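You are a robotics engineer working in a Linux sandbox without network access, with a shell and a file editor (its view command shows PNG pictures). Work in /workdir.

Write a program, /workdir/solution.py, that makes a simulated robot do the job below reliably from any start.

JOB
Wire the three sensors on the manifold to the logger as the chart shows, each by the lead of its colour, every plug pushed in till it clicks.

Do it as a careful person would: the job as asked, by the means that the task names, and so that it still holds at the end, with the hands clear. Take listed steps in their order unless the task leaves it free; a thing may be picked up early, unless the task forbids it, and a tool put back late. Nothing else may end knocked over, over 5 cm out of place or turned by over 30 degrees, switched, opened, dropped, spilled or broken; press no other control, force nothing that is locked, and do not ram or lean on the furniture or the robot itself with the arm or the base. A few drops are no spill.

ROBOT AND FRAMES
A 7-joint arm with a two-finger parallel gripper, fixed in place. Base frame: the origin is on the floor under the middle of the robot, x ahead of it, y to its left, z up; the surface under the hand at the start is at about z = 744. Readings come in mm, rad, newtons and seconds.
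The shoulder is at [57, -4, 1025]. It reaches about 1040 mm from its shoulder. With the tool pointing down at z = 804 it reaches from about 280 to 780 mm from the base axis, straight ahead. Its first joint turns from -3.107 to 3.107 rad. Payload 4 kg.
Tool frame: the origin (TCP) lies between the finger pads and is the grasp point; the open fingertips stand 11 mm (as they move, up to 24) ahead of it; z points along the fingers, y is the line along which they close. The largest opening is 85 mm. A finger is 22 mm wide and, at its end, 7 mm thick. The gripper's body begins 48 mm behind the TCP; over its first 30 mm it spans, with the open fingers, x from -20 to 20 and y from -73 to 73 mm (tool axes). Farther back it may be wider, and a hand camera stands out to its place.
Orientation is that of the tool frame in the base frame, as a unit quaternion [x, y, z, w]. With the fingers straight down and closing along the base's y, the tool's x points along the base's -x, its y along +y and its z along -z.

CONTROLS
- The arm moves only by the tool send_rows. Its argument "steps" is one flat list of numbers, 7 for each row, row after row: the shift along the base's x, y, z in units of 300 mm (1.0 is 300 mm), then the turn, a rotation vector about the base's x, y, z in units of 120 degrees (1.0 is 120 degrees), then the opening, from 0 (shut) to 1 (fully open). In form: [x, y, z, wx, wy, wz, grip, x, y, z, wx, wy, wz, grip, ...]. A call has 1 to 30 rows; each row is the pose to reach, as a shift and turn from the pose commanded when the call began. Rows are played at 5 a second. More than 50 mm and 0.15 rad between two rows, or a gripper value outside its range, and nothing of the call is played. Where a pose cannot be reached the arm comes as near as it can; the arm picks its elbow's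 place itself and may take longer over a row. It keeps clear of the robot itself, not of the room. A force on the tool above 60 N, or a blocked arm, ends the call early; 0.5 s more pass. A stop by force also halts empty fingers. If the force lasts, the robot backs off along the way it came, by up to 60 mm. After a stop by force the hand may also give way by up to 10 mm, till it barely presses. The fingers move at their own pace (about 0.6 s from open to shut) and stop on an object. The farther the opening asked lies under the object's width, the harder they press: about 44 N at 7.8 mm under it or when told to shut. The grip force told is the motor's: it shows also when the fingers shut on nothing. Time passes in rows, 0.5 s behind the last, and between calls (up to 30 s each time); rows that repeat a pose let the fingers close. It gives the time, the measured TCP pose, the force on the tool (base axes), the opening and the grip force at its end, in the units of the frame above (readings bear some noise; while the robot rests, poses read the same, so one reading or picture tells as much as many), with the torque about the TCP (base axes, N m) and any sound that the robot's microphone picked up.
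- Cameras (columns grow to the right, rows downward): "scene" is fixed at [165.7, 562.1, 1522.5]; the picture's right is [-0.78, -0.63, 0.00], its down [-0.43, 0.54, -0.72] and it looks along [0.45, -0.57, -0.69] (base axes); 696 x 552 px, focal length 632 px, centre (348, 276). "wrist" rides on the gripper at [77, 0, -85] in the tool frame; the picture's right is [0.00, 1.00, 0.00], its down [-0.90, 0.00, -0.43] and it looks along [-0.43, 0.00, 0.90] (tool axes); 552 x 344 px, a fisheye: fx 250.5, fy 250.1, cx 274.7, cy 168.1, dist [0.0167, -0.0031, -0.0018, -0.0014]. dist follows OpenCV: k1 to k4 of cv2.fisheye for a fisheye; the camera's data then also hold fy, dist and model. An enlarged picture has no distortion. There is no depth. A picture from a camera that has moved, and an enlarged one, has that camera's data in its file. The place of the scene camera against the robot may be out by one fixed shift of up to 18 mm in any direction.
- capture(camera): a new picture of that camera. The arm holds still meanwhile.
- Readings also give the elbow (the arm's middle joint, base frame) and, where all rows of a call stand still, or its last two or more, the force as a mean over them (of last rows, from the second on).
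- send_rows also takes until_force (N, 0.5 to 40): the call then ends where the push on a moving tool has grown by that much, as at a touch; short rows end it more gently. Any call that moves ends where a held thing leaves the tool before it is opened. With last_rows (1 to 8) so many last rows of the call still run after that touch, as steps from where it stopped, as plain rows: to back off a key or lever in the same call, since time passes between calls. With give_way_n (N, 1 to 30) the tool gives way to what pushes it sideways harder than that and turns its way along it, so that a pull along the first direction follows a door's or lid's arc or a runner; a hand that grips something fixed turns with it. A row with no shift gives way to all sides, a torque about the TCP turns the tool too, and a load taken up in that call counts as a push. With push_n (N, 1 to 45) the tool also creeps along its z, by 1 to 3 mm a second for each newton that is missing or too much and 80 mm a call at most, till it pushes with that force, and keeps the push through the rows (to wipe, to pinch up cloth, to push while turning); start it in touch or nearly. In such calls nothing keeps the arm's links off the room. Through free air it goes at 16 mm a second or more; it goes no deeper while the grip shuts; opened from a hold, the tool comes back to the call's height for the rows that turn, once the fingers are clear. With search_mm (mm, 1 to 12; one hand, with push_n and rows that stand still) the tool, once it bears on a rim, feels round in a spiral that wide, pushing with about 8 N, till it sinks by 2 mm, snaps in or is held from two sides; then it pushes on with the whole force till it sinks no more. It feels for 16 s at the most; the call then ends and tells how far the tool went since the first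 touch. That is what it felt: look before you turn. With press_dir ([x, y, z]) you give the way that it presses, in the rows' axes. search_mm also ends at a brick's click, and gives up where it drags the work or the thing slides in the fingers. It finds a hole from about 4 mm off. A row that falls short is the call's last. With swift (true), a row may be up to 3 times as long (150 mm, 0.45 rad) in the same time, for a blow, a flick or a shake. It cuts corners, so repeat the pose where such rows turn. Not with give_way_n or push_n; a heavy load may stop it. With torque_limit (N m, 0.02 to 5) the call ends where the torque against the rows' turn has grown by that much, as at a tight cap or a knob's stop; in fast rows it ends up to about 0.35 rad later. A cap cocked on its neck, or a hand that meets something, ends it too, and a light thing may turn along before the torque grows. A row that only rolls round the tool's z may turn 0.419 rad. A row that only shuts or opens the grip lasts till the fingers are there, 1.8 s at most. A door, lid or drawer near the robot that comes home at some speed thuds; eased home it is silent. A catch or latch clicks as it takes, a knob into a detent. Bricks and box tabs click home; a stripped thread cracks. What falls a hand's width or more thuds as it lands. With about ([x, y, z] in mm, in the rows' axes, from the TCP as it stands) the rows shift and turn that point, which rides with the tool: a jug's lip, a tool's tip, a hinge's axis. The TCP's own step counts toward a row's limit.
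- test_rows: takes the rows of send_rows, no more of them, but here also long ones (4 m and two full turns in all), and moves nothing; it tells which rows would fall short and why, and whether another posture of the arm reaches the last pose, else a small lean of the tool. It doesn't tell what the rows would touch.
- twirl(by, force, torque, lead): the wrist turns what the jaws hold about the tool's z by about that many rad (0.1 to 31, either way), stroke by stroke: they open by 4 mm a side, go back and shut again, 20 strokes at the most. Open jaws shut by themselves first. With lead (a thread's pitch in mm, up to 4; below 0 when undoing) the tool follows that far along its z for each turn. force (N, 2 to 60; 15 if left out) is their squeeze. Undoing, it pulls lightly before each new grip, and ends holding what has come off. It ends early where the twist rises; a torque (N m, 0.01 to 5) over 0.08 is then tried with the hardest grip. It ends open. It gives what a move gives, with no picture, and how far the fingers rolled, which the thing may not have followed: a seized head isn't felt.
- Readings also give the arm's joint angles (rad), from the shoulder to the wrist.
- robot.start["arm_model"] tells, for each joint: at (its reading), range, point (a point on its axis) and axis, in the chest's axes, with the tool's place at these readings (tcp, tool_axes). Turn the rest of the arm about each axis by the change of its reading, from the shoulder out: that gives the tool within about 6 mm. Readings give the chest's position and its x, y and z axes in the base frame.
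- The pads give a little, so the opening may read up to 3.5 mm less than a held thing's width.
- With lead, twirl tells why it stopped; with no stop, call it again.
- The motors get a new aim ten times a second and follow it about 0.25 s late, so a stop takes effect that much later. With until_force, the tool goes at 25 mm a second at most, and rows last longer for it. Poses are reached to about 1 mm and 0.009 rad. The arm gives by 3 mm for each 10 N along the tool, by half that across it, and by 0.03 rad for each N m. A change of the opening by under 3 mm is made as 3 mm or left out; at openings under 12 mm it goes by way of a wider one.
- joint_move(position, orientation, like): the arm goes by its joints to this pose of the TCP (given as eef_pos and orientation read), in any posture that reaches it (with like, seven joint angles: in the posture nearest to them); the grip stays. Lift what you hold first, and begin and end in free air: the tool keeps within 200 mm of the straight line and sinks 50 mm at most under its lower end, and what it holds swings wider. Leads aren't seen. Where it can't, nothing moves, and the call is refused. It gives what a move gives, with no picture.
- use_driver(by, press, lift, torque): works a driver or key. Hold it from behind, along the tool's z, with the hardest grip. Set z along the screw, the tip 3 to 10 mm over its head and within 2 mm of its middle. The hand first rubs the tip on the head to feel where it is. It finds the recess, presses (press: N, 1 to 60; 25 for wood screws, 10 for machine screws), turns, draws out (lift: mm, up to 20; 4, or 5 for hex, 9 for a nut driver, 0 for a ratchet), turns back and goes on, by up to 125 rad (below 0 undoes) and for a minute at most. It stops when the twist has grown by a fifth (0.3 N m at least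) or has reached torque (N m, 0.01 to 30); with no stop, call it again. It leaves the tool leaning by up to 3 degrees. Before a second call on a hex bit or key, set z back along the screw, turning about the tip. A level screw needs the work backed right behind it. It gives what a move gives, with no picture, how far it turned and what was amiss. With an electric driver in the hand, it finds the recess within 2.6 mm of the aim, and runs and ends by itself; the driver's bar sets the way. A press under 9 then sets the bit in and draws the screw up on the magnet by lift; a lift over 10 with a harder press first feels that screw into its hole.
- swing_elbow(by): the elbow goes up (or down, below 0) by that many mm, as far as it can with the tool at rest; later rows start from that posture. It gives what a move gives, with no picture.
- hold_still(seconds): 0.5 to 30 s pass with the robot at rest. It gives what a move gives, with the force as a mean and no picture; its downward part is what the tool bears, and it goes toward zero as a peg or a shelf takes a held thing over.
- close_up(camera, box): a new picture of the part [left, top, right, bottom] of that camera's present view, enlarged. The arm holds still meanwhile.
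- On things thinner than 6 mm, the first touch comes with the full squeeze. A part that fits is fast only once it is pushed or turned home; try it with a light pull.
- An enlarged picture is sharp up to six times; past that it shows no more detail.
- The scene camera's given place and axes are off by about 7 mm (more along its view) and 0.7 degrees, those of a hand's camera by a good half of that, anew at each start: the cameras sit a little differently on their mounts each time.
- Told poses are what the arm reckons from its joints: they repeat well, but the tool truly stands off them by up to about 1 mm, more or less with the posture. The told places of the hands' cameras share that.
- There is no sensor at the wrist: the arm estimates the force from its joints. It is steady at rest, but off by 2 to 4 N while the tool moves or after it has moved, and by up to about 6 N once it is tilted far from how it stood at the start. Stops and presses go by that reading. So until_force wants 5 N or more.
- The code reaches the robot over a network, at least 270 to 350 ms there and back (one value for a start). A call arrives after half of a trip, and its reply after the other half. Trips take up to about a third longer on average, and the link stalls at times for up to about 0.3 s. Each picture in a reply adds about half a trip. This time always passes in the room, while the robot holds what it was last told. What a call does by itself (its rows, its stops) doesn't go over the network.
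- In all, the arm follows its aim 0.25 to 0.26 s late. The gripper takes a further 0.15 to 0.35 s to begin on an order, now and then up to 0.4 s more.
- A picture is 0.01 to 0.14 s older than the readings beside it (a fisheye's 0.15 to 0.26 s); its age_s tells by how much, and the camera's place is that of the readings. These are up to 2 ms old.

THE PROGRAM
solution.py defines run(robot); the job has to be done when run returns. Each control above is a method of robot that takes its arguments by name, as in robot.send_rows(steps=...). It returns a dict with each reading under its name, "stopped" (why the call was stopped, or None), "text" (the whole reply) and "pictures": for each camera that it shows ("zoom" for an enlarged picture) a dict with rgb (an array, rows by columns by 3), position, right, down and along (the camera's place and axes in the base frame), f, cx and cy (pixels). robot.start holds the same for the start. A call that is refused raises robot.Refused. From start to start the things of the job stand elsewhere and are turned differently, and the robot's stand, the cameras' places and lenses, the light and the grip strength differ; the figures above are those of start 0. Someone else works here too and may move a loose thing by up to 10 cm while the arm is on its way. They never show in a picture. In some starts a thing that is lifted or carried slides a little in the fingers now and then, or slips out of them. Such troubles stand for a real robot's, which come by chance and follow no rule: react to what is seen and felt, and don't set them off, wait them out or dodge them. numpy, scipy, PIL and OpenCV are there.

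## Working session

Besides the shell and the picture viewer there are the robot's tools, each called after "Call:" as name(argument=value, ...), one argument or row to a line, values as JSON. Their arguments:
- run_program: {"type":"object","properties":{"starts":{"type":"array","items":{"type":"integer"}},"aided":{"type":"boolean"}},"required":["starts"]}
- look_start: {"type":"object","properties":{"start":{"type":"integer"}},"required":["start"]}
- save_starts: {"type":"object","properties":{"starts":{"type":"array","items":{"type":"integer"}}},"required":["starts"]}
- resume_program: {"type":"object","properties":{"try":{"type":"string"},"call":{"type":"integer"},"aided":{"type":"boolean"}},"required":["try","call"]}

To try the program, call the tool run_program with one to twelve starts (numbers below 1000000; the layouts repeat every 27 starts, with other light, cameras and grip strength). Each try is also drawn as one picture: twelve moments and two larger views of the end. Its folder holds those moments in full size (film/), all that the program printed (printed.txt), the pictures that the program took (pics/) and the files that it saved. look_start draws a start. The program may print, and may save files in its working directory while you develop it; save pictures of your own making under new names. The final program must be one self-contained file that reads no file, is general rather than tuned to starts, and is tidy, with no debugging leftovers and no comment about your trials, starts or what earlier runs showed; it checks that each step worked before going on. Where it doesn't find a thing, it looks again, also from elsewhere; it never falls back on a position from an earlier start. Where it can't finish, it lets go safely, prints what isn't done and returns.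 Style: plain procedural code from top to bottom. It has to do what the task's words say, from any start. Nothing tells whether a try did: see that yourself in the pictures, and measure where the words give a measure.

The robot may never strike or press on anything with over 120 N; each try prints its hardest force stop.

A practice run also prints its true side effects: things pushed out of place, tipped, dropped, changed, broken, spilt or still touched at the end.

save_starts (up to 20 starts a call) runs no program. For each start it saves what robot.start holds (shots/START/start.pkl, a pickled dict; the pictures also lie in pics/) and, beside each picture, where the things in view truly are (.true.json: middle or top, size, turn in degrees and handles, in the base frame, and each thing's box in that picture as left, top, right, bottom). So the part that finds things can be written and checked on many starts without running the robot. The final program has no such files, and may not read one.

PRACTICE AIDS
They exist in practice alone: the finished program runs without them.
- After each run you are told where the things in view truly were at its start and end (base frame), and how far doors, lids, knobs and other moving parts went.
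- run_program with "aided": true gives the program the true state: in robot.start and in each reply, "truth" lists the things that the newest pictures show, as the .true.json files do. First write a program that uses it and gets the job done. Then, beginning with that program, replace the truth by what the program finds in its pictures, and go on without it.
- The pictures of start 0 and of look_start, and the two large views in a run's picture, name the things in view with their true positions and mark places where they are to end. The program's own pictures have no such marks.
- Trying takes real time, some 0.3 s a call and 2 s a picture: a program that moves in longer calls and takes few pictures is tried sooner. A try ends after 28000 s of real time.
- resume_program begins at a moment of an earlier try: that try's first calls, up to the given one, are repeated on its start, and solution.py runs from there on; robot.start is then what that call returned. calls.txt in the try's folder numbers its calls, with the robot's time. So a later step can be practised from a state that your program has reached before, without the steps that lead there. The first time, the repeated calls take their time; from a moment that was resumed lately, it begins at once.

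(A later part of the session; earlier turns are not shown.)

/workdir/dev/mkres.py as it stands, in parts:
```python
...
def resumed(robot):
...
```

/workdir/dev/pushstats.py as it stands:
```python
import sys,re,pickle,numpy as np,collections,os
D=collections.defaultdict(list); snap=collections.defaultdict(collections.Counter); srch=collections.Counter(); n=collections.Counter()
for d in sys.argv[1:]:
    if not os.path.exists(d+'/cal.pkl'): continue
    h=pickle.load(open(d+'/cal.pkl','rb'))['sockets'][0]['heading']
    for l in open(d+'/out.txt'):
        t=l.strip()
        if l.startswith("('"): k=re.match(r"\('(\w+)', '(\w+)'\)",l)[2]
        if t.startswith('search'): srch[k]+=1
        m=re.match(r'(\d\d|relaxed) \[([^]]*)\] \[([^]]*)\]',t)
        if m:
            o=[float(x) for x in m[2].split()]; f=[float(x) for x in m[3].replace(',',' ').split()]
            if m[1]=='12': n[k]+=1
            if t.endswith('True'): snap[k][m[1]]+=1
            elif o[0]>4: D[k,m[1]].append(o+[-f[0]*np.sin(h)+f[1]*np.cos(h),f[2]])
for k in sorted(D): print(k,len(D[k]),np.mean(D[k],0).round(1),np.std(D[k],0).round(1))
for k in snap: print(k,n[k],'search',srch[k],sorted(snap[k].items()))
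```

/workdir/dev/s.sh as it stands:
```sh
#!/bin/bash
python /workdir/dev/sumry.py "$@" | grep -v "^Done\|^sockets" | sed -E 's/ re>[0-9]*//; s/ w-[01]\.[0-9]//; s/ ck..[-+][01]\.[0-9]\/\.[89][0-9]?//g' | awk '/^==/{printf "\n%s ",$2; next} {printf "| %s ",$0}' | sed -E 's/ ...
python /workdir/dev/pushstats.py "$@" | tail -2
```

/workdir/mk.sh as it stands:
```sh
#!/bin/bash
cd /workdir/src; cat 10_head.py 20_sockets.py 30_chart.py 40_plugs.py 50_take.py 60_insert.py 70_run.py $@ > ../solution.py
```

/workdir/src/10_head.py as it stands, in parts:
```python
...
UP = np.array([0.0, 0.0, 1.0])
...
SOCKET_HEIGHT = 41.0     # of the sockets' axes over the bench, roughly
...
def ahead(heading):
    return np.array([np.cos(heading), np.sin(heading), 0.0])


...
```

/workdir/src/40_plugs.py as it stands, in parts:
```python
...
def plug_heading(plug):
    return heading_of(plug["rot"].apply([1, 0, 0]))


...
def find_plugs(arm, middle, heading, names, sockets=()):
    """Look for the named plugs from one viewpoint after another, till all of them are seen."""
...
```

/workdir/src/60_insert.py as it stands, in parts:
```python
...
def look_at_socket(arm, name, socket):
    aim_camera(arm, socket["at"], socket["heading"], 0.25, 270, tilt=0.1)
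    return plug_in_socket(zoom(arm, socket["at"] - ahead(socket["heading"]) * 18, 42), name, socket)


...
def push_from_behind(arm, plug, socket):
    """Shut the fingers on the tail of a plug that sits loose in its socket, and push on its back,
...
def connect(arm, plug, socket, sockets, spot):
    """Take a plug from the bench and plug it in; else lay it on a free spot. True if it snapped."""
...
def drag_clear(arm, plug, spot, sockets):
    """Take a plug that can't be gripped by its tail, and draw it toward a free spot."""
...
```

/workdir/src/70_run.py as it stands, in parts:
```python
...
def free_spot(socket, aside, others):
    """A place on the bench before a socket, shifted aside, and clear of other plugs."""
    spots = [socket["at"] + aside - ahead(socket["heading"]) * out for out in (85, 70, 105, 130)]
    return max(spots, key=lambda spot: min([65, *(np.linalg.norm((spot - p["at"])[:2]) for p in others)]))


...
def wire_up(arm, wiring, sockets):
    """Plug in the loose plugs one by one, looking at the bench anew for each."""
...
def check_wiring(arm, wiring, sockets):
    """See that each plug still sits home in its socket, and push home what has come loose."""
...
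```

Call:
run_program(
  starts=[111,122,134,108,16,17,21,26,201,202,203,204],
)

```text
start 111: the program ran to its end; ended at 524 s after 283 calls; force stops 0; side effects: none; picture: runs/026_start111/film.png
truly, at the start (base frame, mm): red calibration lead middle [180.0, 413.0, 742.0]; red sensor plug middle [-26.0, 666.0, 750.0], turned -3.0 degrees; red logger plug middle [486.0, 363.0, 747.0], turned -35.0 degrees; yellow calibration lead middle [208.0, 372.0, 743.0]; yellow sensor plug middle [171.0, 561.0, 750.0], turned -67.0 degrees; yellow logger plug middle [401.0, 313.0, 748.0], turned -20.0 degrees; blue calibration lead middle [315.0, 397.0, 742.0]; blue sensor plug middle [272.0, 529.0, 750.0], turned -16.0 degrees; blue logger plug middle [412.0, 420.0, 747.0], turned -6.0 degrees
truly, at the end (base frame, mm): red calibration lead middle [231.0, 430.0, 749.0]; red sensor plug middle [97.0, 685.0, 780.0], turned -38.0 degrees; red logger plug middle [465.0, 395.0, 780.0], turned -38.0 degrees; yellow calibration lead middle [290.0, 415.0, 755.0]; yellow sensor plug middle [182.0, 618.0, 779.0], turned -38.0 degrees; yellow logger plug middle [521.0, 352.0, 780.0], turned -38.0 degrees; blue calibration lead middle [285.0, 432.0, 763.0]; blue sensor plug middle [268.0, 551.0, 780.0], turned -38.0 degrees; blue logger plug middle [410.0, 439.0, 779.0], turned -38.0 degrees
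Done: all six plugs snapped in and sit as the chart shows.

start 122: the program ran to its end; ended at 495 s after 271 calls; force stops 0; side effects: none; picture: runs/026_start122/film.png
truly, at the start (base frame, mm): red calibration lead middle [384.0, 153.0, 738.0]; red sensor plug middle [487.0, 438.0, 746.0], turned -84.0 degrees; red logger plug middle [521.0, -150.0, 745.0], turned -107.0 degrees; yellow calibration lead middle [434.0, 225.0, 738.0]; yellow sensor plug middle [586.0, 386.0, 746.0], turned -105.0 degrees; yellow logger plug middle [489.0, 9.0, 745.0], turned -105.0 degrees; blue calibration lead middle [433.0, 209.0, 738.0]; blue sensor plug middle [529.0, 291.0, 746.0], turned -108.0 degrees; blue logger plug middle [470.0, 67.0, 745.0], turned -120.0 degrees
truly, at the end (base frame, mm): red calibration lead middle [493.0, 229.0, 746.0]; red sensor plug middle [638.0, 486.0, 776.0], turned -90.0 degrees; red logger plug middle [635.0, 19.0, 779.0], turned -89.0 degrees; yellow calibration lead middle [544.0, 163.0, 750.0]; yellow sensor plug middle [638.0, 379.0, 776.0], turned -89.0 degrees; yellow logger plug middle [635.0, -56.0, 778.0], turned -90.0 degrees; blue calibration lead middle [555.0, 189.0, 754.0]; blue sensor plug middle [639.0, 272.0, 776.0], turned -90.0 degrees; blue logger plug middle [634.0, 93.0, 778.0], turned -89.0 degrees
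Done: all six plugs snapped in and sit as the chart shows.

start 134: the program ran to its end; ended at 529 s after 281 calls; force stops 0; side effects: none; picture: runs/026_start134/film.png
truly, at the start (base frame, mm): red calibration lead middle [409.0, 84.0, 734.0]; red sensor plug middle [506.0, 323.0, 743.0], turned -144.0 degrees; red logger plug middle [512.0, -232.0, 740.0], turned -121.0 degrees; yellow calibration lead middle [440.0, 41.0, 734.0]; yellow sensor plug middle [579.0, 266.0, 743.0], turned -62.0 degrees; yellow logger plug middle [491.0, -146.0, 740.0], turned -76.0 degrees; blue calibration lead middle [460.0, 84.0, 737.0]; blue sensor plug middle [529.0, 120.0, 743.0], turned -126.0 degrees; blue logger plug middle [549.0, -8.0, 740.0], turned -101.0 degrees
truly, at the end (base frame, mm): red calibration lead middle [469.0, 56.0, 742.0]; red sensor plug middle [656.0, 306.0, 775.0], turned -101.0 degrees; red logger plug middle [573.0, -162.0, 774.0], turned -99.0 degrees; yellow calibration lead middle [512.0, 0.0, 745.0]; yellow sensor plug middle [635.0, 193.0, 775.0], turned -100.0 degrees; yellow logger plug middle [561.0, -231.0, 772.0], turned -101.0 degrees; blue calibration lead middle [522.0, 11.0, 758.0]; blue sensor plug middle [614.0, 80.0, 775.0], turned -101.0 degrees; blue logger plug middle [586.0, -92.0, 772.0], turned -101.0 degrees
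Done: all six plugs snapped in and sit as the chart shows.

start 108: the program ran to its end; ended at 519 s after 270 calls; force stops 0; side effects: none; picture: runs/026_start108/film.png
truly, at the start (base frame, mm): red calibration lead middle [435.0, 183.0, 744.0]; red sensor plug middle [653.0, 430.0, 755.0], turned -100.0 degrees; red logger plug middle [467.0, -154.0, 753.0], turned -117.0 degrees; yellow calibration lead middle [512.0, 114.0, 747.0]; yellow sensor plug middle [619.0, 312.0, 755.0], turned -89.0 degrees; yellow logger plug middle [601.0, -38.0, 753.0], turned -52.0 degrees; blue calibration lead middle [495.0, 127.0, 750.0]; blue sensor plug middle [577.0, 198.0, 756.0], turned -105.0 degrees; blue logger plug middle [575.0, 53.0, 753.0], turned -70.0 degrees
truly, at the end (base frame, mm): red calibration lead middle [502.0, 160.0, 754.0]; red sensor plug middle [691.0, 381.0, 785.0], turned -95.0 degrees; red logger plug middle [651.0, -85.0, 785.0], turned -95.0 degrees; yellow calibration lead middle [575.0, 69.0, 757.0]; yellow sensor plug middle [682.0, 274.0, 785.0], turned -95.0 degrees; yellow logger plug middle [645.0, -155.0, 785.0], turned -95.0 degrees; blue calibration lead middle [586.0, 86.0, 766.0]; blue sensor plug middle [673.0, 167.0, 785.0], turned -95.0 degrees; blue logger plug middle [657.0, -15.0, 784.0], turned -94.0 degrees
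Done: all six plugs snapped in and sit as the chart shows.

start 16: the program ran to its end; ended at 468 s after 263 calls; force stops 0; side effects: none; picture: runs/026_start16/film.png
truly, at the start (base frame, mm): red calibration lead middle [487.0, 199.0, 746.0]; red sensor plug middle [614.0, 463.0, 755.0], turned -95.0 degrees; red logger plug middle [644.0, -58.0, 753.0], turned -81.0 degrees; yellow calibration lead middle [496.0, 188.0, 746.0]; yellow sensor plug middle [581.0, 391.0, 755.0], turned -90.0 degrees; yellow logger plug middle [602.0, -1.0, 753.0], turned -77.0 degrees; blue calibration lead middle [545.0, 166.0, 747.0]; blue sensor plug middle [628.0, 285.0, 755.0], turned -76.0 degrees; blue logger plug middle [584.0, 56.0, 753.0], turned -100.0 degrees
truly, at the end (base frame, mm): red calibration lead middle [501.0, 202.0, 754.0]; red sensor plug middle [635.0, 461.0, 784.0], turned -87.0 degrees; red logger plug middle [655.0, -5.0, 787.0], turned -86.0 degrees; yellow calibration lead middle [562.0, 135.0, 758.0]; yellow sensor plug middle [641.0, 355.0, 784.0], turned -87.0 degrees; yellow logger plug middle [659.0, -80.0, 787.0], turned -87.0 degrees; blue calibration lead middle [583.0, 152.0, 767.0]; blue sensor plug middle [647.0, 248.0, 784.0], turned -87.0 degrees; blue logger plug middle [651.0, 70.0, 787.0], turned -87.0 degrees
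Done: all six plugs snapped in and sit as the chart shows.

start 17: the program ran to its end; ended at 502 s after 269 calls; force stops 0; side effects: none; picture: runs/026_start17/film.png
truly, at the start (base frame, mm): red calibration lead middle [463.0, 212.0, 735.0]; red sensor plug middle [514.0, 512.0, 744.0], turned -74.0 degrees; red logger plug middle [663.0, -17.0, 741.0], turned -74.0 degrees; yellow calibration lead middle [507.0, 194.0, 735.0]; yellow sensor plug middle [551.0, 435.0, 744.0], turned -44.0 degrees; yellow logger plug middle [658.0, 68.0, 741.0], turned -59.0 degrees; blue calibration lead middle [471.0, 139.0, 738.0]; blue sensor plug middle [537.0, 256.0, 745.0], turned -56.0 degrees; blue logger plug middle [554.0, 56.0, 742.0], turned -74.0 degrees
truly, at the end (base frame, mm): red calibration lead middle [520.0, 244.0, 743.0]; red sensor plug middle [614.0, 522.0, 775.0], turned -80.0 degrees; red logger plug middle [699.0, 56.0, 773.0], turned -80.0 degrees; yellow calibration lead middle [586.0, 186.0, 745.0]; yellow sensor plug middle [633.0, 410.0, 775.0], turned -80.0 degrees; yellow logger plug middle [711.0, -12.0, 773.0], turned -80.0 degrees; blue calibration lead middle [593.0, 208.0, 755.0]; blue sensor plug middle [653.0, 299.0, 775.0], turned -80.0 degrees; blue logger plug middle [687.0, 125.0, 773.0], turned -80.0 degrees
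Done: all six plugs snapped in and sit as the chart shows.

start 21: the program ran to its end; ended at 528 s after 273 calls; force stops 0; side effects: none; picture: runs/026_start21/film.png
truly, at the start (base frame, mm): red calibration lead middle [435.0, 290.0, 740.0]; red sensor plug middle [556.0, 588.0, 748.0], turned -73.0 degrees; red logger plug middle [578.0, -23.0, 745.0], turned -114.0 degrees; yellow calibration lead middle [453.0, 272.0, 740.0]; yellow sensor plug middle [474.0, 486.0, 748.0], turned -81.0 degrees; yellow logger plug middle [589.0, 148.0, 745.0], turned -39.0 degrees; blue calibration lead middle [458.0, 342.0, 741.0]; blue sensor plug middle [567.0, 438.0, 748.0], turned -70.0 degrees; blue logger plug middle [511.0, 238.0, 745.0], turned -94.0 degrees
truly, at the end (base frame, mm): red calibration lead middle [459.0, 320.0, 747.0]; red sensor plug middle [589.0, 577.0, 778.0], turned -90.0 degrees; red logger plug middle [594.0, 105.0, 776.0], turned -90.0 degrees; yellow calibration lead middle [503.0, 248.0, 749.0]; yellow sensor plug middle [590.0, 465.0, 778.0], turned -90.0 degrees; yellow logger plug middle [595.0, 35.0, 777.0], turned -90.0 degrees; blue calibration lead middle [510.0, 269.0, 759.0]; blue sensor plug middle [591.0, 353.0, 778.0], turned -90.0 degrees; blue logger plug middle [594.0, 176.0, 777.0], turned -90.0 degrees
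Done: all six plugs snapped in and sit as the chart shows.

start 26: the program ran to its end; ended at 519 s after 275 calls; force stops 0; side effects: none; picture: runs/026_start26/film.png
truly, at the start (base frame, mm): red calibration lead middle [409.0, 84.0, 734.0]; red sensor plug middle [506.0, 323.0, 743.0], turned -144.0 degrees; red logger plug middle [512.0, -232.0, 740.0], turned -121.0 degrees; yellow calibration lead middle [440.0, 41.0, 734.0]; yellow sensor plug middle [579.0, 266.0, 743.0], turned -62.0 degrees; yellow logger plug middle [491.0, -146.0, 740.0], turned -76.0 degrees; blue calibration lead middle [460.0, 84.0, 737.0]; blue sensor plug middle [529.0, 120.0, 743.0], turned -126.0 degrees; blue logger plug middle [549.0, -8.0, 740.0], turned -101.0 degrees
truly, at the end (base frame, mm): red calibration lead middle [469.0, 55.0, 742.0]; red sensor plug middle [656.0, 306.0, 775.0], turned -100.0 degrees; red logger plug middle [573.0, -162.0, 773.0], turned -99.0 degrees; yellow calibration lead middle [511.0, 0.0, 744.0]; yellow sensor plug middle [635.0, 193.0, 774.0], turned -100.0 degrees; yellow logger plug middle [560.0, -231.0, 772.0], turned -101.0 degrees; blue calibration lead middle [522.0, 11.0, 757.0]; blue sensor plug middle [614.0, 80.0, 775.0], turned -101.0 degrees; blue logger plug middle [586.0, -92.0, 772.0], turned -101.0 degrees
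Done: all six plugs snapped in and sit as the chart shows.

start 201: the program ran to its end; ended at 525 s after 296 calls; force stops 0; side effects: none; picture: runs/026_start201/film.png
truly, at the start (base frame, mm): red calibration lead middle [430.0, 109.0, 739.0]; red sensor plug middle [559.0, 365.0, 748.0], turned -111.0 degrees; red logger plug middle [520.0, -144.0, 746.0], turned -58.0 degrees; yellow calibration lead middle [470.0, 121.0, 739.0]; yellow sensor plug middle [615.0, 318.0, 748.0], turned -83.0 degrees; yellow logger plug middle [535.0, -106.0, 746.0], turned -114.0 degrees; blue calibration lead middle [494.0, 76.0, 739.0]; blue sensor plug middle [570.0, 189.0, 748.0], turned -85.0 degrees; blue logger plug middle [570.0, -22.0, 746.0], turned -81.0 degrees
truly, at the end (base frame, mm): red calibration lead middle [480.0, 170.0, 747.0]; red sensor plug middle [668.0, 393.0, 779.0], turned -102.0 degrees; red logger plug middle [572.0, -70.0, 780.0], turned -101.0 degrees; yellow calibration lead middle [516.0, 87.0, 751.0]; yellow sensor plug middle [646.0, 282.0, 779.0], turned -101.0 degrees; yellow logger plug middle [557.0, -144.0, 780.0], turned -101.0 degrees; blue calibration lead middle [522.0, 106.0, 761.0]; blue sensor plug middle [623.0, 172.0, 779.0], turned -102.0 degrees; blue logger plug middle [587.0, 3.0, 780.0], turned -102.0 degrees
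Done: all six plugs snapped in and sit as the chart shows.

start 202: the program ran to its end; ended at 421 s after 237 calls; force stops 0; side effects: none; picture: runs/026_start202/film.png
truly, at the start (base frame, mm): red calibration lead middle [364.0, 160.0, 703.0]; red sensor plug middle [370.0, 459.0, 752.0], turned -64.0 degrees; red logger plug middle [590.0, -43.0, 749.0], turned -81.0 degrees; yellow calibration lead middle [447.0, 196.0, 743.0]; yellow sensor plug middle [467.0, 417.0, 752.0], turned -67.0 degrees; yellow logger plug middle [619.0, 58.0, 749.0], turned -67.0 degrees; blue calibration lead middle [464.0, 163.0, 743.0]; blue sensor plug middle [452.0, 315.0, 752.0], turned -33.0 degrees; blue logger plug middle [577.0, 105.0, 749.0], turned -58.0 degrees
truly, at the end (base frame, mm): red calibration lead middle [470.0, 273.0, 750.0]; red sensor plug middle [569.0, 555.0, 783.0], turned -79.0 degrees; red logger plug middle [666.0, 90.0, 781.0], turned -79.0 degrees; yellow calibration lead middle [549.0, 213.0, 754.0]; yellow sensor plug middle [592.0, 442.0, 783.0], turned -79.0 degrees; yellow logger plug middle [680.0, 20.0, 781.0], turned -79.0 degrees; blue calibration lead middle [551.0, 228.0, 764.0]; blue sensor plug middle [614.0, 329.0, 784.0], turned -79.0 degrees; blue logger plug middle [652.0, 159.0, 781.0], turned -78.0 degrees
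Done: all six plugs snapped in and sit as the chart shows.

start 203: the program ran to its end; ended at 542 s after 302 calls; force stops 0; side effects: none; picture: runs/026_start203/film.png
truly, at the start (base frame, mm): red calibration lead middle [384.0, 153.0, 738.0]; red sensor plug middle [487.0, 438.0, 746.0], turned -84.0 degrees; red logger plug middle [520.0, -150.0, 745.0], turned -107.0 degrees; yellow calibration lead middle [434.0, 224.0, 738.0]; yellow sensor plug middle [586.0, 386.0, 746.0], turned -105.0 degrees; yellow logger plug middle [489.0, 9.0, 745.0], turned -105.0 degrees; blue calibration lead middle [433.0, 209.0, 738.0]; blue sensor plug middle [529.0, 291.0, 746.0], turned -108.0 degrees; blue logger plug middle [470.0, 67.0, 745.0], turned -120.0 degrees
truly, at the end (base frame, mm): red calibration lead middle [494.0, 228.0, 746.0]; red sensor plug middle [638.0, 486.0, 775.0], turned -90.0 degrees; red logger plug middle [634.0, 19.0, 780.0], turned -91.0 degrees; yellow calibration lead middle [544.0, 163.0, 750.0]; yellow sensor plug middle [638.0, 379.0, 776.0], turned -89.0 degrees; yellow logger plug middle [635.0, -56.0, 778.0], turned -90.0 degrees; blue calibration lead middle [555.0, 189.0, 753.0]; blue sensor plug middle [639.0, 272.0, 776.0], turned -90.0 degrees; blue logger plug middle [634.0, 93.0, 778.0], turned -89.0 degrees
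Done: all six plugs snapped in and sit as the chart shows.

start 204: the program ran to its end; ended at 532 s after 280 calls; force stops 0; side effects: none; picture: runs/026_start204/film.png
truly, at the start (base frame, mm): red calibration lead middle [395.0, 193.0, 751.0]; red sensor plug middle [544.0, 433.0, 760.0], turned -127.0 degrees; red logger plug middle [441.0, -119.0, 757.0], turned -132.0 degrees; yellow calibration lead middle [433.0, 153.0, 751.0]; yellow sensor plug middle [581.0, 372.0, 760.0], turned -63.0 degrees; yellow logger plug middle [471.0, -26.0, 757.0], turned -64.0 degrees; blue calibration lead middle [422.0, 147.0, 754.0]; blue sensor plug middle [504.0, 218.0, 760.0], turned -114.0 degrees; blue logger plug middle [496.0, 36.0, 757.0], turned -108.0 degrees
truly, at the end (base frame, mm): red calibration lead middle [438.0, 149.0, 758.0]; red sensor plug middle [612.0, 400.0, 790.0], turned -99.0 degrees; red logger plug middle [536.0, -64.0, 789.0], turned -99.0 degrees; yellow calibration lead middle [473.0, 98.0, 761.0]; yellow sensor plug middle [594.0, 292.0, 790.0], turned -99.0 degrees; yellow logger plug middle [525.0, -134.0, 790.0], turned -99.0 degrees; blue calibration lead middle [481.0, 104.0, 771.0]; blue sensor plug middle [577.0, 183.0, 790.0], turned -99.0 degrees; blue logger plug middle [548.0, 7.0, 789.0], turned -99.0 degrees
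Done: all six plugs snapped in and sit as the chart shows.
```

```bash
cd /workdir && dev/s.sh runs/026_*; grep -c "drag aside" runs/026_*/out.txt; grep -h "snag\|!!" runs/026_*/out.txt | head -30
```

```text
runs/026_start108 |  missrf .| yr: drag aside ...| rf: 12>8 19>9 19>9 25>10 25>10 31>10 31>10 36>14* .
runs/026_start111 | bf: slid [ 0.4 0. -1.8] [-0.4 -4.7 0.1] 0.96 12>6 19>8 19>8 25>12* .| yf: 12>3 se>6 19>7 19>7 25>7 25>7 31>12* | rr: drag aside | yr: 12>1 se>5 19>5 19>6 25>6 25>6 31>11* .| rr: slid [ 5.1 0.1 -3.2] [ 0. -6.6 -0.3] 0.74 <sight [ 5.1 0.1 -3.2] [ 0. -6.6 -0.3] 0.74> 12>8 19>9 19>9 25>9 25>10 31>10 31>10 36>17* 
runs/026_start122 ..| yf: 12>2 se>6 19>6 19>7 25>7 25>7 31>7 31>8 36>12* ..| rr: 12>-2 se>4 19>4 19>4 25>4 25>4 31>4 31>5 36>13 ckrr-4.7/.94 13>7 22>7 30>7 30>12* re>12 
runs/026_start134 ...| rr: drag aside | yr: 12>4 se>6 19>7 19>7 25>8 25>8 31>12* | rf: 12>6 19>8 19>8 25>8 25>9 31>13* | rr: 12>0 se>5 19>5 19>5 25>6 25>6 31>6 31>6 36>10* 
runs/026_start16 ...| rr: drag aside ...
runs/026_start17 ..| yf: 12>1 se>6 19>7 19>7 25>7 25>7 31>12* | rr: drag aside ...
runs/026_start201 | bf: 12>7 19>9 19>9 25>10 25>10 31>14* ..| rr: drag aside !271.5 the held thing left the to | rr: drag aside ...
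runs/026_start202 ......
runs/026_start203 .| br: 12>-2 se>8 .| yr: !258.5 the held thing left the to ckyr+1.6/.16 | yr: !296.8 the held thing left the to ckyr+1.6/.16 ..| rr: slid [ 5.2 0.1 -6.1] [-0. -9.2 -0. ] 0.73 <sight [ 5.2 0.1 -6.1] [-0. -9.2 -0. ] 0.73> 12>7 19>7 19>7 25>7 25>8 31>9 31>9 36>10 36>11 ckrr-3.5/.94 13>8 22>8 30>12* re>12 
runs/026_start204 ...| rr: drag aside ...
runs/026_start21 .| yr: drag aside [c14 cov0 t-0.6 gap3] <held [-8. -0.4 -0.1] [-0. -0.3 0. ] 1.002 0.65> .....
runs/026_start26 ...| rr: drag aside | yr: 12>-0 se>8 ..
flat 36 search 10 [('19', 9), ('25', 21), ('31', 4), ('36', 2)]
round 36 search 22 [('19', 15), ('25', 13), ('30', 2), ('31', 2), ('36', 2)]
runs/026_start108/out.txt:1
runs/026_start111/out.txt:1
runs/026_start122/out.txt:0
runs/026_start134/out.txt:1
runs/026_start16/out.txt:1
runs/026_start17/out.txt:1
runs/026_start201/out.txt:2
runs/026_start202/out.txt:0
runs/026_start203/out.txt:0
runs/026_start204/out.txt:1
runs/026_start21/out.txt:1
runs/026_start26/out.txt:1
  !! 122.0 the tool went since the first touch: [4.8, -0.8, 1.8]
  !! 122.0 stopped in row 6: it sank and bears again, or is held from two sides; the commanded pose is now the measured o
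  !! 235.5 the tool went since the first touch: [5.2, 1.0, -1.1]
  !! 391.5 out of reach, approached as far as the arm can: row 1
  !! 489.7 the tool went since the first touch: [5.5, -0.6, 0.6]
  !! 226.5 the tool went since the first touch: [3.0, 2.0, 2.1]
  !! 226.5 stopped in row 6: it sank and bears again, or is held from two sides; the commanded pose is now the measured o
  !! 342.8 the tool went since the first touch: [2.1, 4.3, 0.4]
  !! 425.2 the tool went since the first touch: [2.7, 3.3, 0.0]
  !! 170.9 the tool went since the first touch: [6.1, 0.0, 1.2]
  !! 170.9 stopped in row 6: it sank and bears again, or is held from two sides; the commanded pose is now the measured o
  !! 238.7 the tool went since the first touch: [5.2, 0.0, 1.1]
  !! 238.7 stopped in row 6: it sank and bears again, or is held from two sides; the commanded pose is now the measured o
  !! 351.5 out of reach, approached as far as the arm can: row 1
  !! 420.7 the tool went since the first touch: [5.9, 0.2, 0.3]
  !! 420.7 stopped in row 6: it sank and bears again, or is held from two sides; the commanded pose is now the measured o
  !! 233.1 the tool went since the first touch: [5.1, -0.8, 1.1]
  !! 233.1 stopped in row 6: it sank and bears again, or is held from two sides; the commanded pose is now the measured o
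  !! 342.3 the tool went since the first touch: [3.0, 0.4, 0.5]
  !! 488.7 the tool went since the first touch: [5.0, -1.0, 3.9]
  !! 124.1 the tool went since the first touch: [5.1, 0.1, 2.0]
  !! 124.1 stopped in row 6: it sank and bears again, or is held from two sides; the commanded pose is now the measured o
  !! 372.6 out of reach, approached as far as the arm can: row 1
  !! 177.8 the tool went since the first touch: [4.8, 2.1, 1.9]
  !! 240.2 the tool went since the first touch: [4.3, 0.8, 0.1]
  !! 240.2 stopped in row 6: it sank and bears again, or is held from two sides; the commanded pose is now the measured o
  !! 406.6 the tool went since the first touch: [5.5, 0.1, 1.7]
  !! 406.6 stopped in row 6: it sank and bears again, or is held from two sides; the commanded pose is now the measured o
  !! 176.7 the tool went since the first touch: [6.2, -1.2, 0.5]
  !! 176.7 stopped in row 6: it sank and bears again, or is held from two sides; the commanded pose is now the measured o
```

```bash
cd /workdir && grep -n -B8 -A8 "held thing left" runs/026_start203/out.txt | cut -c1-200; grep -n -B5 -A5 "held thing left" runs/026_start203/log.txt | cut -c1-260
```

```text
53-  relaxed [12.4 -0.1 -0.5] [-1.1  4.  -6. ] [-2.5 -0.6 -1.2] +
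54-('yellow', 'round') [487.  10. 746.] [ 0. -0. -0.] 0
55-  above [0] 1.0
56-  both [488.1   9.6 745.9] [-14.8  -1.4  -0.9] 1.061 0.91
57-  grip {'heading': -0.26, 'opening': 33.11, 'cost': 0.0, 'covered': 0.0, 'turn': 0.0, 'lean': 0.25, 'hold': -4.25, 'gap': 104.15}
58-  down [ 0.6 -0.   0.7]
59-  shut 18.8 19.1
60-  held [-0.8  0.8 -0. ] [ 0.  -1.   0.2] 1.054 0.66
61:  !! 258.5 stopped in row 2: the held thing left the tool; the commanded pose is now the measured one
62-  check ('yellow', 'round') [1.6 0.5 0. ] 0.16
63-('yellow', 'round') [488.  12. 746.] [ 0. -0. -0.] 1
64-  above [0] 1.0
65-  both [488.7  11.7 745.5] [-12.6  -0.8  -1.3] 1.068 0.97
66-  grip {'heading': -0.22, 'opening': 33.22, 'cost': 0.0, 'covered': 0.0, 'turn': 0.0, 'lean': 0.25, 'hold': -4.27, 'gap': 104.96}
67-  down [-0.4 -0.6 -0.3]
68-  shut 18.8 19.2
69-  held [-0.2  0.9 -0. ] [ 0.  -1.2 -0.3] 1.055 0.66
70:  !! 296.8 stopped in row 5: the held thing left the tool; the commanded pose is now the measured one
71-  check ('yellow', 'round') [1.6 0.7 0. ] 0.16
72-('yellow', 'round') [561. -40. 746.] [ 0. -0. -0.] 2
73-  above [0] 1.0
74-  both [562.8 -39.4 745.8] [-16.5  -1.1  -1. ] 1.063 0.96
75-  grip {'heading': -0.29, 'opening': 33.14, 'cost': 0.0, 'covered': 0.0, 'turn': 0.0, 'lean': 0.25, 'hold': -4.25, 'gap': 52.69}
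76-  down [0.1 0.2 0.1]
77-  shut 18.8 19.1
78-  held [-0.9  0.4 -0. ] [-0.  -0.8 -0.1] 1.055 0.69
86-send_rows 247.4 {} [541.3, 8.8, 955.8] F [-0.9, 1.6, -0.4] op 45.6 q [-0.7, 0.8, -1.3, 1.6, -2.3, -1.3, -0.7] sw -0.70 el 1320 []
87-send_rows 249.8 {} [480.4, 12.2, 854.4] F [-1.4, 1.1, -1.0] op 45.6 q [-0.6, 0.6, -1.0, 2.1, -2.0, -0.8, -1.4] sw -0.51 el 1363 []
88-send_rows 252.0 {} [478.8, 12.3, 803.7] F [-1.9, 2.4, -1.1] op 33.5 q [-0.5, 0.7, -0.9, 2.1, -1.8, -0.7, -1.6] sw -0.51 el 1341 []
89-send_rows 254.9 {'until_force': 7} [480.1, 11.8, 764.4] F [-1.9, 1.4, -1.3] op 33.5 q [-0.5, 0.8, -0.8, 2.2, -1.6, -0.6, -1.8] sw -0.51 el 1317 []
90-send_rows 256.4 {} [479.9, 11.7, 763.5] F [-1.6, 1.1, -1.1] op 18.8 q [-0.5, 0.8, -0.8, 2.2, -1.6, -0.6, -1.8] sw -0.51 el 1316 []
91:send_rows 258.5 {'until_force': 15} [479.7, 11.3, 785.1] F [-1.4, 2.4, -2.9] op 0.0 q [-0.5, 0.8, -0.8, 2.2, -1.7, -0.6, -1.7] sw -0.51 el 1332 ['stopped in row 2: the held thing left the tool; the commanded pose is now the measured one']
92-send_rows 260.0 {} [479.9, 11.4, 785.4] F [-1.0, 2.2, -3.0] op 15.9 q [-0.5, 0.8, -0.8, 2.2, -1.7, -0.6, -1.7] sw -0.51 el 1332 []
93-send_rows 266.6 {'until_force': 9} [479.6, 11.4, 925.4] F [-2.4, 2.3, -3.0] op 15.9 q [-0.8, 0.5, -1.2, 2.0, -2.3, -0.9, -1.1] sw -0.48 el 1388 []
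94-swing_elbow 268.3 {} [479.6, 11.4, 925.2] F [-2.3, 2.4, -2.6] op 15.9 q [-0.8, 0.8, -1.5, 2.0, -2.0, -1.1, -1.3] sw -0.69 el 1331 []
95-send_rows 270.4 {} [654.6, -55.4, 969.5] F [-2.6, 0.9, -1.2] op 15.9 q [-0.7, 1.0, -1.4, 1.3, -2.0, -1.4, -0.6] sw -0.83 el 1259 []
96-send_rows 273.9 {} [485.1, 197.9, 1114.4] F [-0.9, 2.2, -2.1] op 15.9 q [-0.2, 0.7, -1.5, 1.3, -2.4, -1.7, -1.0] sw -0.62 el 1357 []
--
99-send_rows 282.9 {} [480.1, 13.8, 803.5] F [-1.1, 1.9, -0.4] op 32.8 q [-0.6, 0.9, -1.1, 2.1, -1.7, -0.9, -1.6] sw -0.70 el 1296 []
100-send_rows 285.7 {'until_force': 7} [479.7, 13.0, 763.0] F [0.3, 0.9, -1.1] op 32.8 q [-0.6, 1.0, -1.0, 2.2, -1.6, -0.9, -1.7] sw -0.71 el 1267 []
101-send_rows 287.2 {} [479.9, 12.9, 763.3] F [0.3, 0.8, -0.8] op 18.8 q [-0.6, 1.0, -1.0, 2.2, -1.6, -0.9, -1.7] sw -0.71 el 1267 []
102-send_rows 291.0 {'until_force': 15} [480.7, 13.8, 819.4] F [-0.9, 1.7, -1.8] op 18.8 q [-0.7, 0.9, -1.2, 2.1, -1.8, -0.9, -1.5] sw -0.69 el 1304 []
103-send_rows 292.5 {'until_force': 15} [480.1, 9.6, 819.1] F [-0.7, 1.9, -2.1] op 18.8 q [-0.7, 0.9, -1.2, 2.1, -1.8, -0.9, -1.3] sw -0.73 el 1293 []
104:send_rows 296.8 {'until_force': 15} [554.0, -37.9, 818.9] F [-2.5, 2.3, -1.1] op 0.0 q [-0.8, 1.0, -1.2, 1.9, -1.9, -0.9, -1.0] sw -0.78 el 1260 ['stopped in row 5: the held thing left the tool; the commanded pose is now the measured one']
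105-send_rows 298.2 {} [554.0, -37.9, 818.8] F [-2.5, 2.2, -0.8] op 15.9 q [-0.8, 1.0, -1.2, 1.9, -1.9, -0.9, -1.0] sw -0.77 el 1260 []
106-send_rows 304.5 {'until_force': 9} [554.0, -37.6, 943.9] F [-1.4, 1.5, -3.1] op 15.9 q [-0.9, 0.8, -1.4, 1.7, -2.1, -1.2, -0.8] sw -0.73 el 1312 []
107-send_rows 306.1 {} [653.9, -55.4, 970.1] F [-1.4, 2.0, -1.5] op 15.9 q [-0.7, 0.9, -1.3, 1.3, -2.1, -1.3, -0.6] sw -0.78 el 1279 []
108-send_rows 309.5 {} [486.0, 198.7, 1113.8] F [-1.6, 0.0, -1.2] op 15.9 q [-0.2, 0.6, -1.4, 1.3, -2.4, -1.7, -1.0] sw -0.57 el 1370 []
109-send_rows 314.2 {} [616.3, -43.5, 956.1] F [-1.0, 0.8, -1.5] op 15.9 q [-0.6, 0.9, -1.3, 1.3, -2.2, -1.5, -0.6] sw -0.78 el 1276 []
```

```bash
cd /workdir && grep -n -B8 -A8 "held thing left" runs/026_start201/out.txt | cut -c1-200; grep -n -B5 -A3 "held thing left" runs/026_start201/log.txt | cut -c1-260
```

```text
58-('red', 'round') [ 518. -145.  747.] [-14. -67.  -0.] 0
59-  drag aside
60-  above [0] 0.89
61-  both [ 519.4 -144.5  747.1] [31.8  1.5 -0.2] 1.08 0.87
62-  grip {'heading': 0.55, 'opening': 33.45, 'cost': 0.0, 'covered': 0.0, 'turn': 0.0, 'lean': 0.25, 'hold': -4.32, 'gap': 9.31}
63-  down [-0.1 -0.  -0.3]
64-  shut 18.9 19.4
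65-  held [-1.2  0.2 -0. ] [-0.   0.  -0.1] 1.07 0.7
66:  !! 271.5 stopped in row 2: the held thing left the tool; the commanded pose is now the measured one
67-('red', 'round') [ 527. -143.  747.] [-14. -67.  -0.] 1
68-  drag aside
69-  above [0] 0.89
70-  both [ 528.6 -143.1  746. ] [28.7 -0.2  0.6] 1.088 0.87
71-  grip {'heading': 0.5, 'opening': 33.58, 'cost': 0.4, 'covered': 0.0, 'turn': 0.0, 'lean': 0.35, 'hold': -4.35, 'gap': 8.84}
72-  down [0.4 0.2 0.1]
73-  shut 18.9 19.6
74-  held [-0.4  0.5 -0. ] [-0.  -0.2 -0.2] 1.082 0.7
96-send_rows 259.2 {} [571.1, -158.5, 957.5] F [-1.0, 0.6, -0.3] op 47.4 q [-0.9, 1.0, -1.4, 1.4, -2.1, -1.5, -0.6] sw -0.81 el 1268 []
97-send_rows 262.3 {} [512.4, -149.3, 855.6] F [-0.3, -0.4, 1.4] op 47.4 q [-1.2, 1.2, -1.5, 1.8, -1.9, -1.2, -0.0] sw -0.93 el 1184 []
98-send_rows 264.5 {} [512.1, -148.9, 805.0] F [0.4, 1.8, 2.9] op 33.3 q [-1.2, 1.3, -1.5, 1.9, -1.8, -1.1, -0.1] sw -0.95 el 1158 []
99-send_rows 267.4 {'until_force': 7} [511.8, -149.2, 764.7] F [-0.3, -0.1, 3.2] op 33.3 q [-1.2, 1.3, -1.4, 1.9, -1.7, -1.1, -0.1] sw -0.95 el 1133 []
100-send_rows 268.8 {} [511.7, -149.1, 764.8] F [0.1, 2.1, 2.0] op 18.9 q [-1.2, 1.3, -1.4, 1.9, -1.7, -1.1, -0.1] sw -0.96 el 1132 []
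101:send_rows 271.5 {'until_force': 15} [511.4, -149.0, 801.2] F [-0.4, -0.8, 0.5] op 0.0 q [-1.2, 1.3, -1.5, 1.9, -1.8, -1.1, -0.1] sw -0.95 el 1155 ['stopped in row 2: the held thing left the tool; the commanded pose is now the measured one']
102-send_rows 273.4 {} [511.4, -149.1, 801.2] F [-0.3, -0.8, 0.5] op 16.0 q [-1.2, 1.3, -1.5, 1.9, -1.8, -1.1, -0.1] sw -0.95 el 1155 []
103-send_rows 280.0 {'until_force': 9} [511.4, -149.0, 941.3] F [-0.5, 0.3, 0.2] op 16.0 q [-1.2, 1.1, -1.7, 1.7, -2.1, -1.3, 0.0] sw -0.87 el 1232 []
104-send_rows 283.1 {} [462.1, 136.2, 1115.2] F [0.7, -0.1, 0.8] op 16.0 q [-0.5, 0.5, -1.4, 1.4, -2.5, -1.6, -1.1] sw -0.49 el 1392 []
```

```bash
cd /workdir && cat dev/mkres.py; echo ----; cat dev/b1.py; echo ----; head -c 1500 runs/026_start202/calls.txt; echo; grep -n "" runs/026_start202/calls.txt | sed -n 55,75p | cut -c1-120; head -14 runs/026_start202/out.txt
```

```text
"""mkres.py run_dir body.py : dev build that resumes with the calibration of that run"""
import sys,pickle,subprocess,numpy as np
cal=pickle.load(open(sys.argv[1]+'/cal.pkl','rb'))
S=[{k:(v.tolist() if isinstance(v,np.ndarray) else float(v) if isinstance(v,np.floating) else v) for k,v in s.items()} for s in cal['sockets']]
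src=f'''

def resumed(robot):
    robot.start = {{**robot.hold_still(seconds=0.5), "pictures": robot.capture(camera="wrist")["pictures"]}}
    arm = new_arm(robot)
    arm["mount_error"] = np.array({cal['mount'].tolist()})
    sockets = [{{**s, "at": np.array(s["at"])}} for s in {S}]
    F = [s for s in sockets if s["kind"] == "flat"]; R = [s for s in sockets if s["kind"] == "round"]
    wiring = {{("red","flat"): F[0], ("yellow","flat"): F[1], ("blue","flat"): F[2], ("red","round"): R[1], ("yellow","round"): R[2], ("blue","round"): R[0]}}
    return arm, sockets, wiring

'''+open(sys.argv[2]).read()
open('/workdir/src/92_resume.py','w').write(src)
subprocess.run(['/workdir/mk.sh','92_resume.py','99_log.py'])
----
def run(robot):
    arm, sockets, wiring = resumed(robot)
    arm["grip"] = 32.3 / 85
    global move
    _move = move
    def move(arm, *a, **k):
        r = _move(arm, *a, **k)
        if "until_force" in k: robot.capture(camera="wrist")
        return r
    let_go(arm)
    print(arm["pos"], arm["force"])
----
1 11.2 s joint_move
2 13.1 s swing_elbow
3 15.5 s send_rows
4 15.8 s close_up
5 16.5 s close_up
6 17.1 s close_up
7 19.9 s send_rows
8 20.2 s close_up
9 22.0 s send_rows
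10 22.3 s close_up
11 22.8 s close_up
12 23.3 s close_up
13 25.3 s send_rows
14 25.7 s close_up
15 26.2 s close_up
16 26.7 s close_up
17 29.1 s send_rows
18 29.4 s close_up
19 29.9 s close_up
20 30.4 s close_up
21 32.6 s send_rows
22 33.0 s close_up
23 33.5 s close_up
24 34.0 s close_up
25 36.2 s send_rows
26 36.5 s close_up
27 37.0 s close_up
28 37.5 s close_up
29 40.5 s send_rows
30 40.9 s close_up
31 42.4 s close_up
32 43.9 s close_up
33 46.5 s send_rows
34 46.8 s close_up
35 47.4 s close_up
36 47.9 s close_up
37 49.9 s send_rows
38 50.2 s close_up
39 50.8 s close_up
40 51.3 s close_up
41 53.6 s send_rows
42 53.9 s close_up
43 54.5 s close_up
44 55.0 s close_up
45 57.2 s send_rows
46 57.6 s close_up
47 58.1 s close_up
48 58.6 s close_up
49 60.9 s send_rows
50 61.2 s close_up
51 61.7 s close_up
52 62.3 s close_up
53 65.9 s send_rows
54 66.2 s close_up
55 68.5 s swing_elbow
56 71.1 s send_rows
57 71.4 s close_up
58 72.1 s close_up
59 72.8 s close_up
60 75.2 s send_rows
61 75.5 s close_up
62 77.9 s send_rows
63 78.2 s close_up
64 80.1 s send_rows
65 82.9 s send_rows
66 84.8 s send_rows
67 85.2 s close_up
68 88.4 s send_rows
69 90.9 s send_rows
70 96.5 s send_rows
71 97.9 s send_rows
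72 99.3 s swing_elbow
73 100.6 s swing_elbow
74 102.0 s swing_elbow
75 103.4 s swing_elbow
76 103.7 s close_up
77 105.5 s send_r
55:55 68.5 s swing_elbow
56:56 71.1 s send_rows
57:57 71.4 s close_up
58:58 72.1 s close_up
59:59 72.8 s close_up
60:60 75.2 s send_rows
61:61 75.5 s close_up
62:62 77.9 s send_rows
63:63 78.2 s close_up
64:64 80.1 s send_rows
65:65 82.9 s send_rows
66:66 84.8 s send_rows
67:67 85.2 s close_up
68:68 88.4 s send_rows
69:69 90.9 s send_rows
70:70 96.5 s send_rows
71:71 97.9 s send_rows
72:72 99.3 s swing_elbow
73:73 100.6 s swing_elbow
74:74 102.0 s swing_elbow
75:75 103.4 s swing_elbow
sockets measured: 30 sights, worst miss 0.31 mm, camera off by [1.7 4.5 4. ] mm
round [667.4 162.1 781.1] 11.0 5
round [680.8  92.7 781.3] 11.0 5
round [694.4  23.5 781.2] 11.0 5
flat [584.2 557.2 784.2] 11.2 5
flat [606.4 445.1 784. ] 11.2 5
flat [628.5 333.  783.7] 11.2 5
('blue', 'flat') [452. 315. 753.] [-0.  0.  0.] 0
  above [0] 0.94
  both [452.3 315.5 752. ] [56.3  1.7 -0.3] 1.097 0.92
  grip {'heading': 0.98, 'opening': 46.91, 'cost': 0.0, 'covered': 0.0, 'turn': 0.0, 'lean': 0.45, 'hold': -3.29, 'gap': 140.59}
  down [0.6 0.1 0.3]
  shut 32.1 32.9
  held [ 0.1  0.5 -0.6] [ 0.  -0.1 -0.7] 1.08 0.89
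```

```bash
cd /workdir && cat > dev/b1.py <<'EOF'
def run(robot):
    global PUSHES_BY_THE_SIDES, PUSHES_FROM_BEHIND
    arm, sockets, wiring = resumed(robot)
    heading = sockets[0]["heading"]
    middle = np.mean([socket["at"] for socket in sockets], 0) - ahead(heading) * 125 - UP * SOCKET_HEIGHT
    keep = PUSHES_BY_THE_SIDES, PUSHES_FROM_BEHIND
    for name in (("blue", "flat"), ("blue", "round")):
        plugs = find_plugs(arm, middle, heading, list(wiring), sockets)
        plug = plugs.pop(name); socket = wiring[name]
        spot = free_spot(socket, np.zeros(3), plugs.values())
        print("TEST drag", name, plug["at"].round(), np.degrees(plug_heading(plug)).round(), spot.round())
        drag_clear(arm, plug, spot, sockets)
        plugs = find_plugs(arm, middle, heading, list(wiring), sockets)
        plug = plugs.pop(name)
        print("TEST now", plug["at"].round(), np.degrees(plug_heading(plug)).round())
        PUSHES_BY_THE_SIDES, PUSHES_FROM_BEHIND = (), (8,)
        socket["size"] = plug["size"]
        socket["filled"] = connect(arm, plug, socket, sockets, spot)
        if not socket["filled"] and (loose := look_at_socket(arm, name, socket)):
            socket["filled"] = push_from_behind(arm, loose, socket)
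        print("TEST filled", socket["filled"])
        look_at_socket(arm, name, socket)
        robot.capture(camera="wrist")
    PUSHES_BY_THE_SIDES, PUSHES_FROM_BEHIND = keep
    wire_up(arm, wiring, sockets)
    check_wiring(arm, wiring, sockets)
    print([s["filled"] for s in sockets])
EOF
python dev/mkres.py runs/026_start202 dev/b1.py
```

```text
(no output)
```

Call:
resume_program(
  try="026_start202",
  call=54,
)

```text
start 202: the program ran to its end; ended at 637 s after 296 calls; force stops 0; side effects: none; picture: runs/027_start202/film.png
truly, at the start (base frame, mm): red calibration lead middle [364.0, 160.0, 703.0]; red sensor plug middle [370.0, 459.0, 752.0], turned -64.0 degrees; red logger plug middle [590.0, -43.0, 749.0], turned -81.0 degrees; yellow calibration lead middle [447.0, 196.0, 743.0]; yellow sensor plug middle [467.0, 417.0, 752.0], turned -67.0 degrees; yellow logger plug middle [619.0, 58.0, 749.0], turned -67.0 degrees; blue calibration lead middle [464.0, 163.0, 743.0]; blue sensor plug middle [452.0, 315.0, 752.0], turned -33.0 degrees; blue logger plug middle [577.0, 105.0, 749.0], turned -58.0 degrees
truly, at the end (base frame, mm): red calibration lead middle [471.0, 273.0, 750.0]; red sensor plug middle [569.0, 555.0, 783.0], turned -79.0 degrees; red logger plug middle [666.0, 89.0, 781.0], turned -79.0 degrees; yellow calibration lead middle [548.0, 213.0, 754.0]; yellow sensor plug middle [591.0, 442.0, 783.0], turned -79.0 degrees; yellow logger plug middle [679.0, 20.0, 781.0], turned -79.0 degrees; blue calibration lead middle [550.0, 228.0, 765.0]; blue sensor plug middle [614.0, 329.0, 784.0], turned -79.0 degrees; blue logger plug middle [652.0, 159.0, 781.0], turned -79.0 degrees
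[True, True, True, True, True, True]
```

```bash
cd /workdir && head -75 runs/027_start202/out.txt | cut -c1-170
```

```text
TEST drag ('blue', 'flat') [453. 315. 753.] 56.0 [545. 317. 784.]
  grip {'heading': 0.99, 'opening': 24.0, 'cost': 0.0, 'covered': 0.0, 'turn': 0.0, 'lean': 0.45, 'hold': -27.41, 'gap': 157.32}
  down [ 0.8  0.2 12.2]
TEST now [452. 315. 753.] 55.0
  above [0] 0.94
  both [452.5 315.4 751.9] [55.   1.9 -0.7] 1.097 0.91
  grip {'heading': 0.96, 'opening': 46.92, 'cost': 0.0, 'covered': 0.0, 'turn': 0.0, 'lean': 0.45, 'hold': -3.29, 'gap': 141.69}
  down [0.4 0.2 0. ]
  shut 32.1 32.9
  held [ 0.5  0.  -0.5] [-0.  -0.  -0.1] 1.08 0.9
  sight [0.4 0.2 0. ] [-0.  -0.   0.2] 0.9
  room 6.1 0.43
  near [-5.   0.6 -0. ]
  touch [ 3.6 -0.7 -0.8]
  12 [ 9.7 -0.5 -0.9] [-10.8  -3.5   1. ] False
  relaxed [ 9.9 -0.5 -0.8] [-2.3  0.8 -4. ] [-1.8 -0.8 -1.5] False
  check ('blue', 'flat') [-4.  -0.4  0. ] 0.95
  grip {'opening': 28.0}
  down [-0.1 -0.4 -0.1]
  8 [ 9.7  0.  -1.2] [-7.9 -1.7  1.3] False
  relaxed [ 9.7  0.  -0.7] [-1.7  0.6  0.4] [-0.9 -1.1 -2.3] False
TEST filled False
  check ('blue', 'flat') [ 3.5 -0.3 -0. ] 0.2
TEST drag ('blue', 'round') [561. 115. 750.] 13.0 [584. 146. 781.]
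  grip {'heading': 0.23, 'opening': 24.0, 'cost': 0.0, 'covered': 0.0, 'turn': 0.0, 'lean': 0.25, 'hold': -25.01, 'gap': 120.4}
  down [-0.3 -0.3 -0.2]
  drag 9.6 [-0. -0. -0.] [23. 31.  0.] -0.04
TEST now [584. 146. 750.] 16.0
  above [0] 0.91
  both [584.3 145.9 749.8] [15.9 -2.1 -1.1] 1.014 0.95
  grip {'heading': 0.28, 'opening': 32.24, 'cost': 0.0, 'covered': 0.0, 'turn': 0.0, 'lean': 0.25, 'hold': -4.05, 'gap': 71.68}
  down [ 0.3 -0.2  0.5]
  shut 18.0 18.2
  held [-0.7  0.  -0. ] [ 0.  -0.6 -0.1] 1.004 0.67
  sight [-0.2  0.2 -0. ] [-0.   0.1 -0.1] 0.66
  room 7.2 0.24
  near [-5.3  0.2 -0.9]
  touch [-1.3  0.1  0.4]
  12 [-1.3  0.1  0.3] [-11.8  -1.5   4.8] False
  !! 238.2 the tool went since the first touch: [5.3, 1.1, 0.6]
  !! 238.2 stopped in row 6: it sank and bears again, or is held from two sides; the commanded pose is now the measured o
  search [4.  0.1 0.7]
  relaxed [ 3.9 -0.1  0.8] [-0.1  2.2 -1.6] [-2.  -0.9 -0.9] False
  check ('blue', 'round') [-4.7  0.2  0.1] 0.96
  grip {'opening': 28.0}
  down [ 0.5  0.2 -0. ]
  8 [ 5.3  0.4 -1.5] [-7.7 -0.8  1.7] False
  relaxed [ 5.6  0.3 -0.7] [-1.7  0.9  0.2] [-0.6 -0.9 -2.3] False
TEST filled False
  check ('blue', 'round') [-1.6  0.  -0. ] 0.02
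('blue', 'flat') [545. 323. 753.] [-0.  0.  0.] 0
  above [0] 0.94
  both [545.4 323.6 752.4] [-2.4  2.  -0.3] 1.094 0.92
  grip {'heading': -0.04, 'opening': 46.83, 'cost': 0.0, 'covered': 0.0, 'turn': 0.0, 'lean': 0.45, 'hold': -3.28, 'gap': 64.97}
  down [ 0.5 -0.  -0.1]
  shut 32.1 32.8
  held [ 0.7  0.1 -0.7] [ 0.1 -0.1 -0.2] 1.08 0.97
  sight [0.4 0.  0. ] [ 0.1  0.1 -0.1] 0.92
  room 6.2 0.43
  near [-4.7 -0.5  0. ]
  touch [ 3.5  0.  -0.4]
  12 [ 9.8 -0.6 -0.6] [-10.4  -4.8   1.5] False
  19 [14.8 -0.6 -0.6] [-18.7  -6.8   2.6] True
  relaxed [14.8 -0.4 -0.4] [-3.7  1.4 -4.5] [-1.9 -0.7 -1.4] +
('blue', 'round') [582. 140. 750.] [ 0. -0. -0.] 0
  above [0] 0.92
  both [583.7 140.3 748.9] [24.3 -1.9 -1.1] 1.014 0.97
  grip {'heading': 0.42, 'opening': 32.25, 'cost': 0.0, 'covered': 0.0, 'turn': 0.0, 'lean': 0.25, 'hold': -4.06, 'gap': 71.21}
  down [-0.2  0.1  0.3]
  shut 17.7 18.3
  held [-0.4 -0.  -0. ] [ 0.  -0.9 -0.3] 1.01 0.66
  sight [ 0.   0.2 -0. ] [-0.  -0.1 -0. ] 0.68
  room 8.1 0.23
  near [-5.4  0.4 -0.3]
  touch [ 0.8 -0.   0.2]
```

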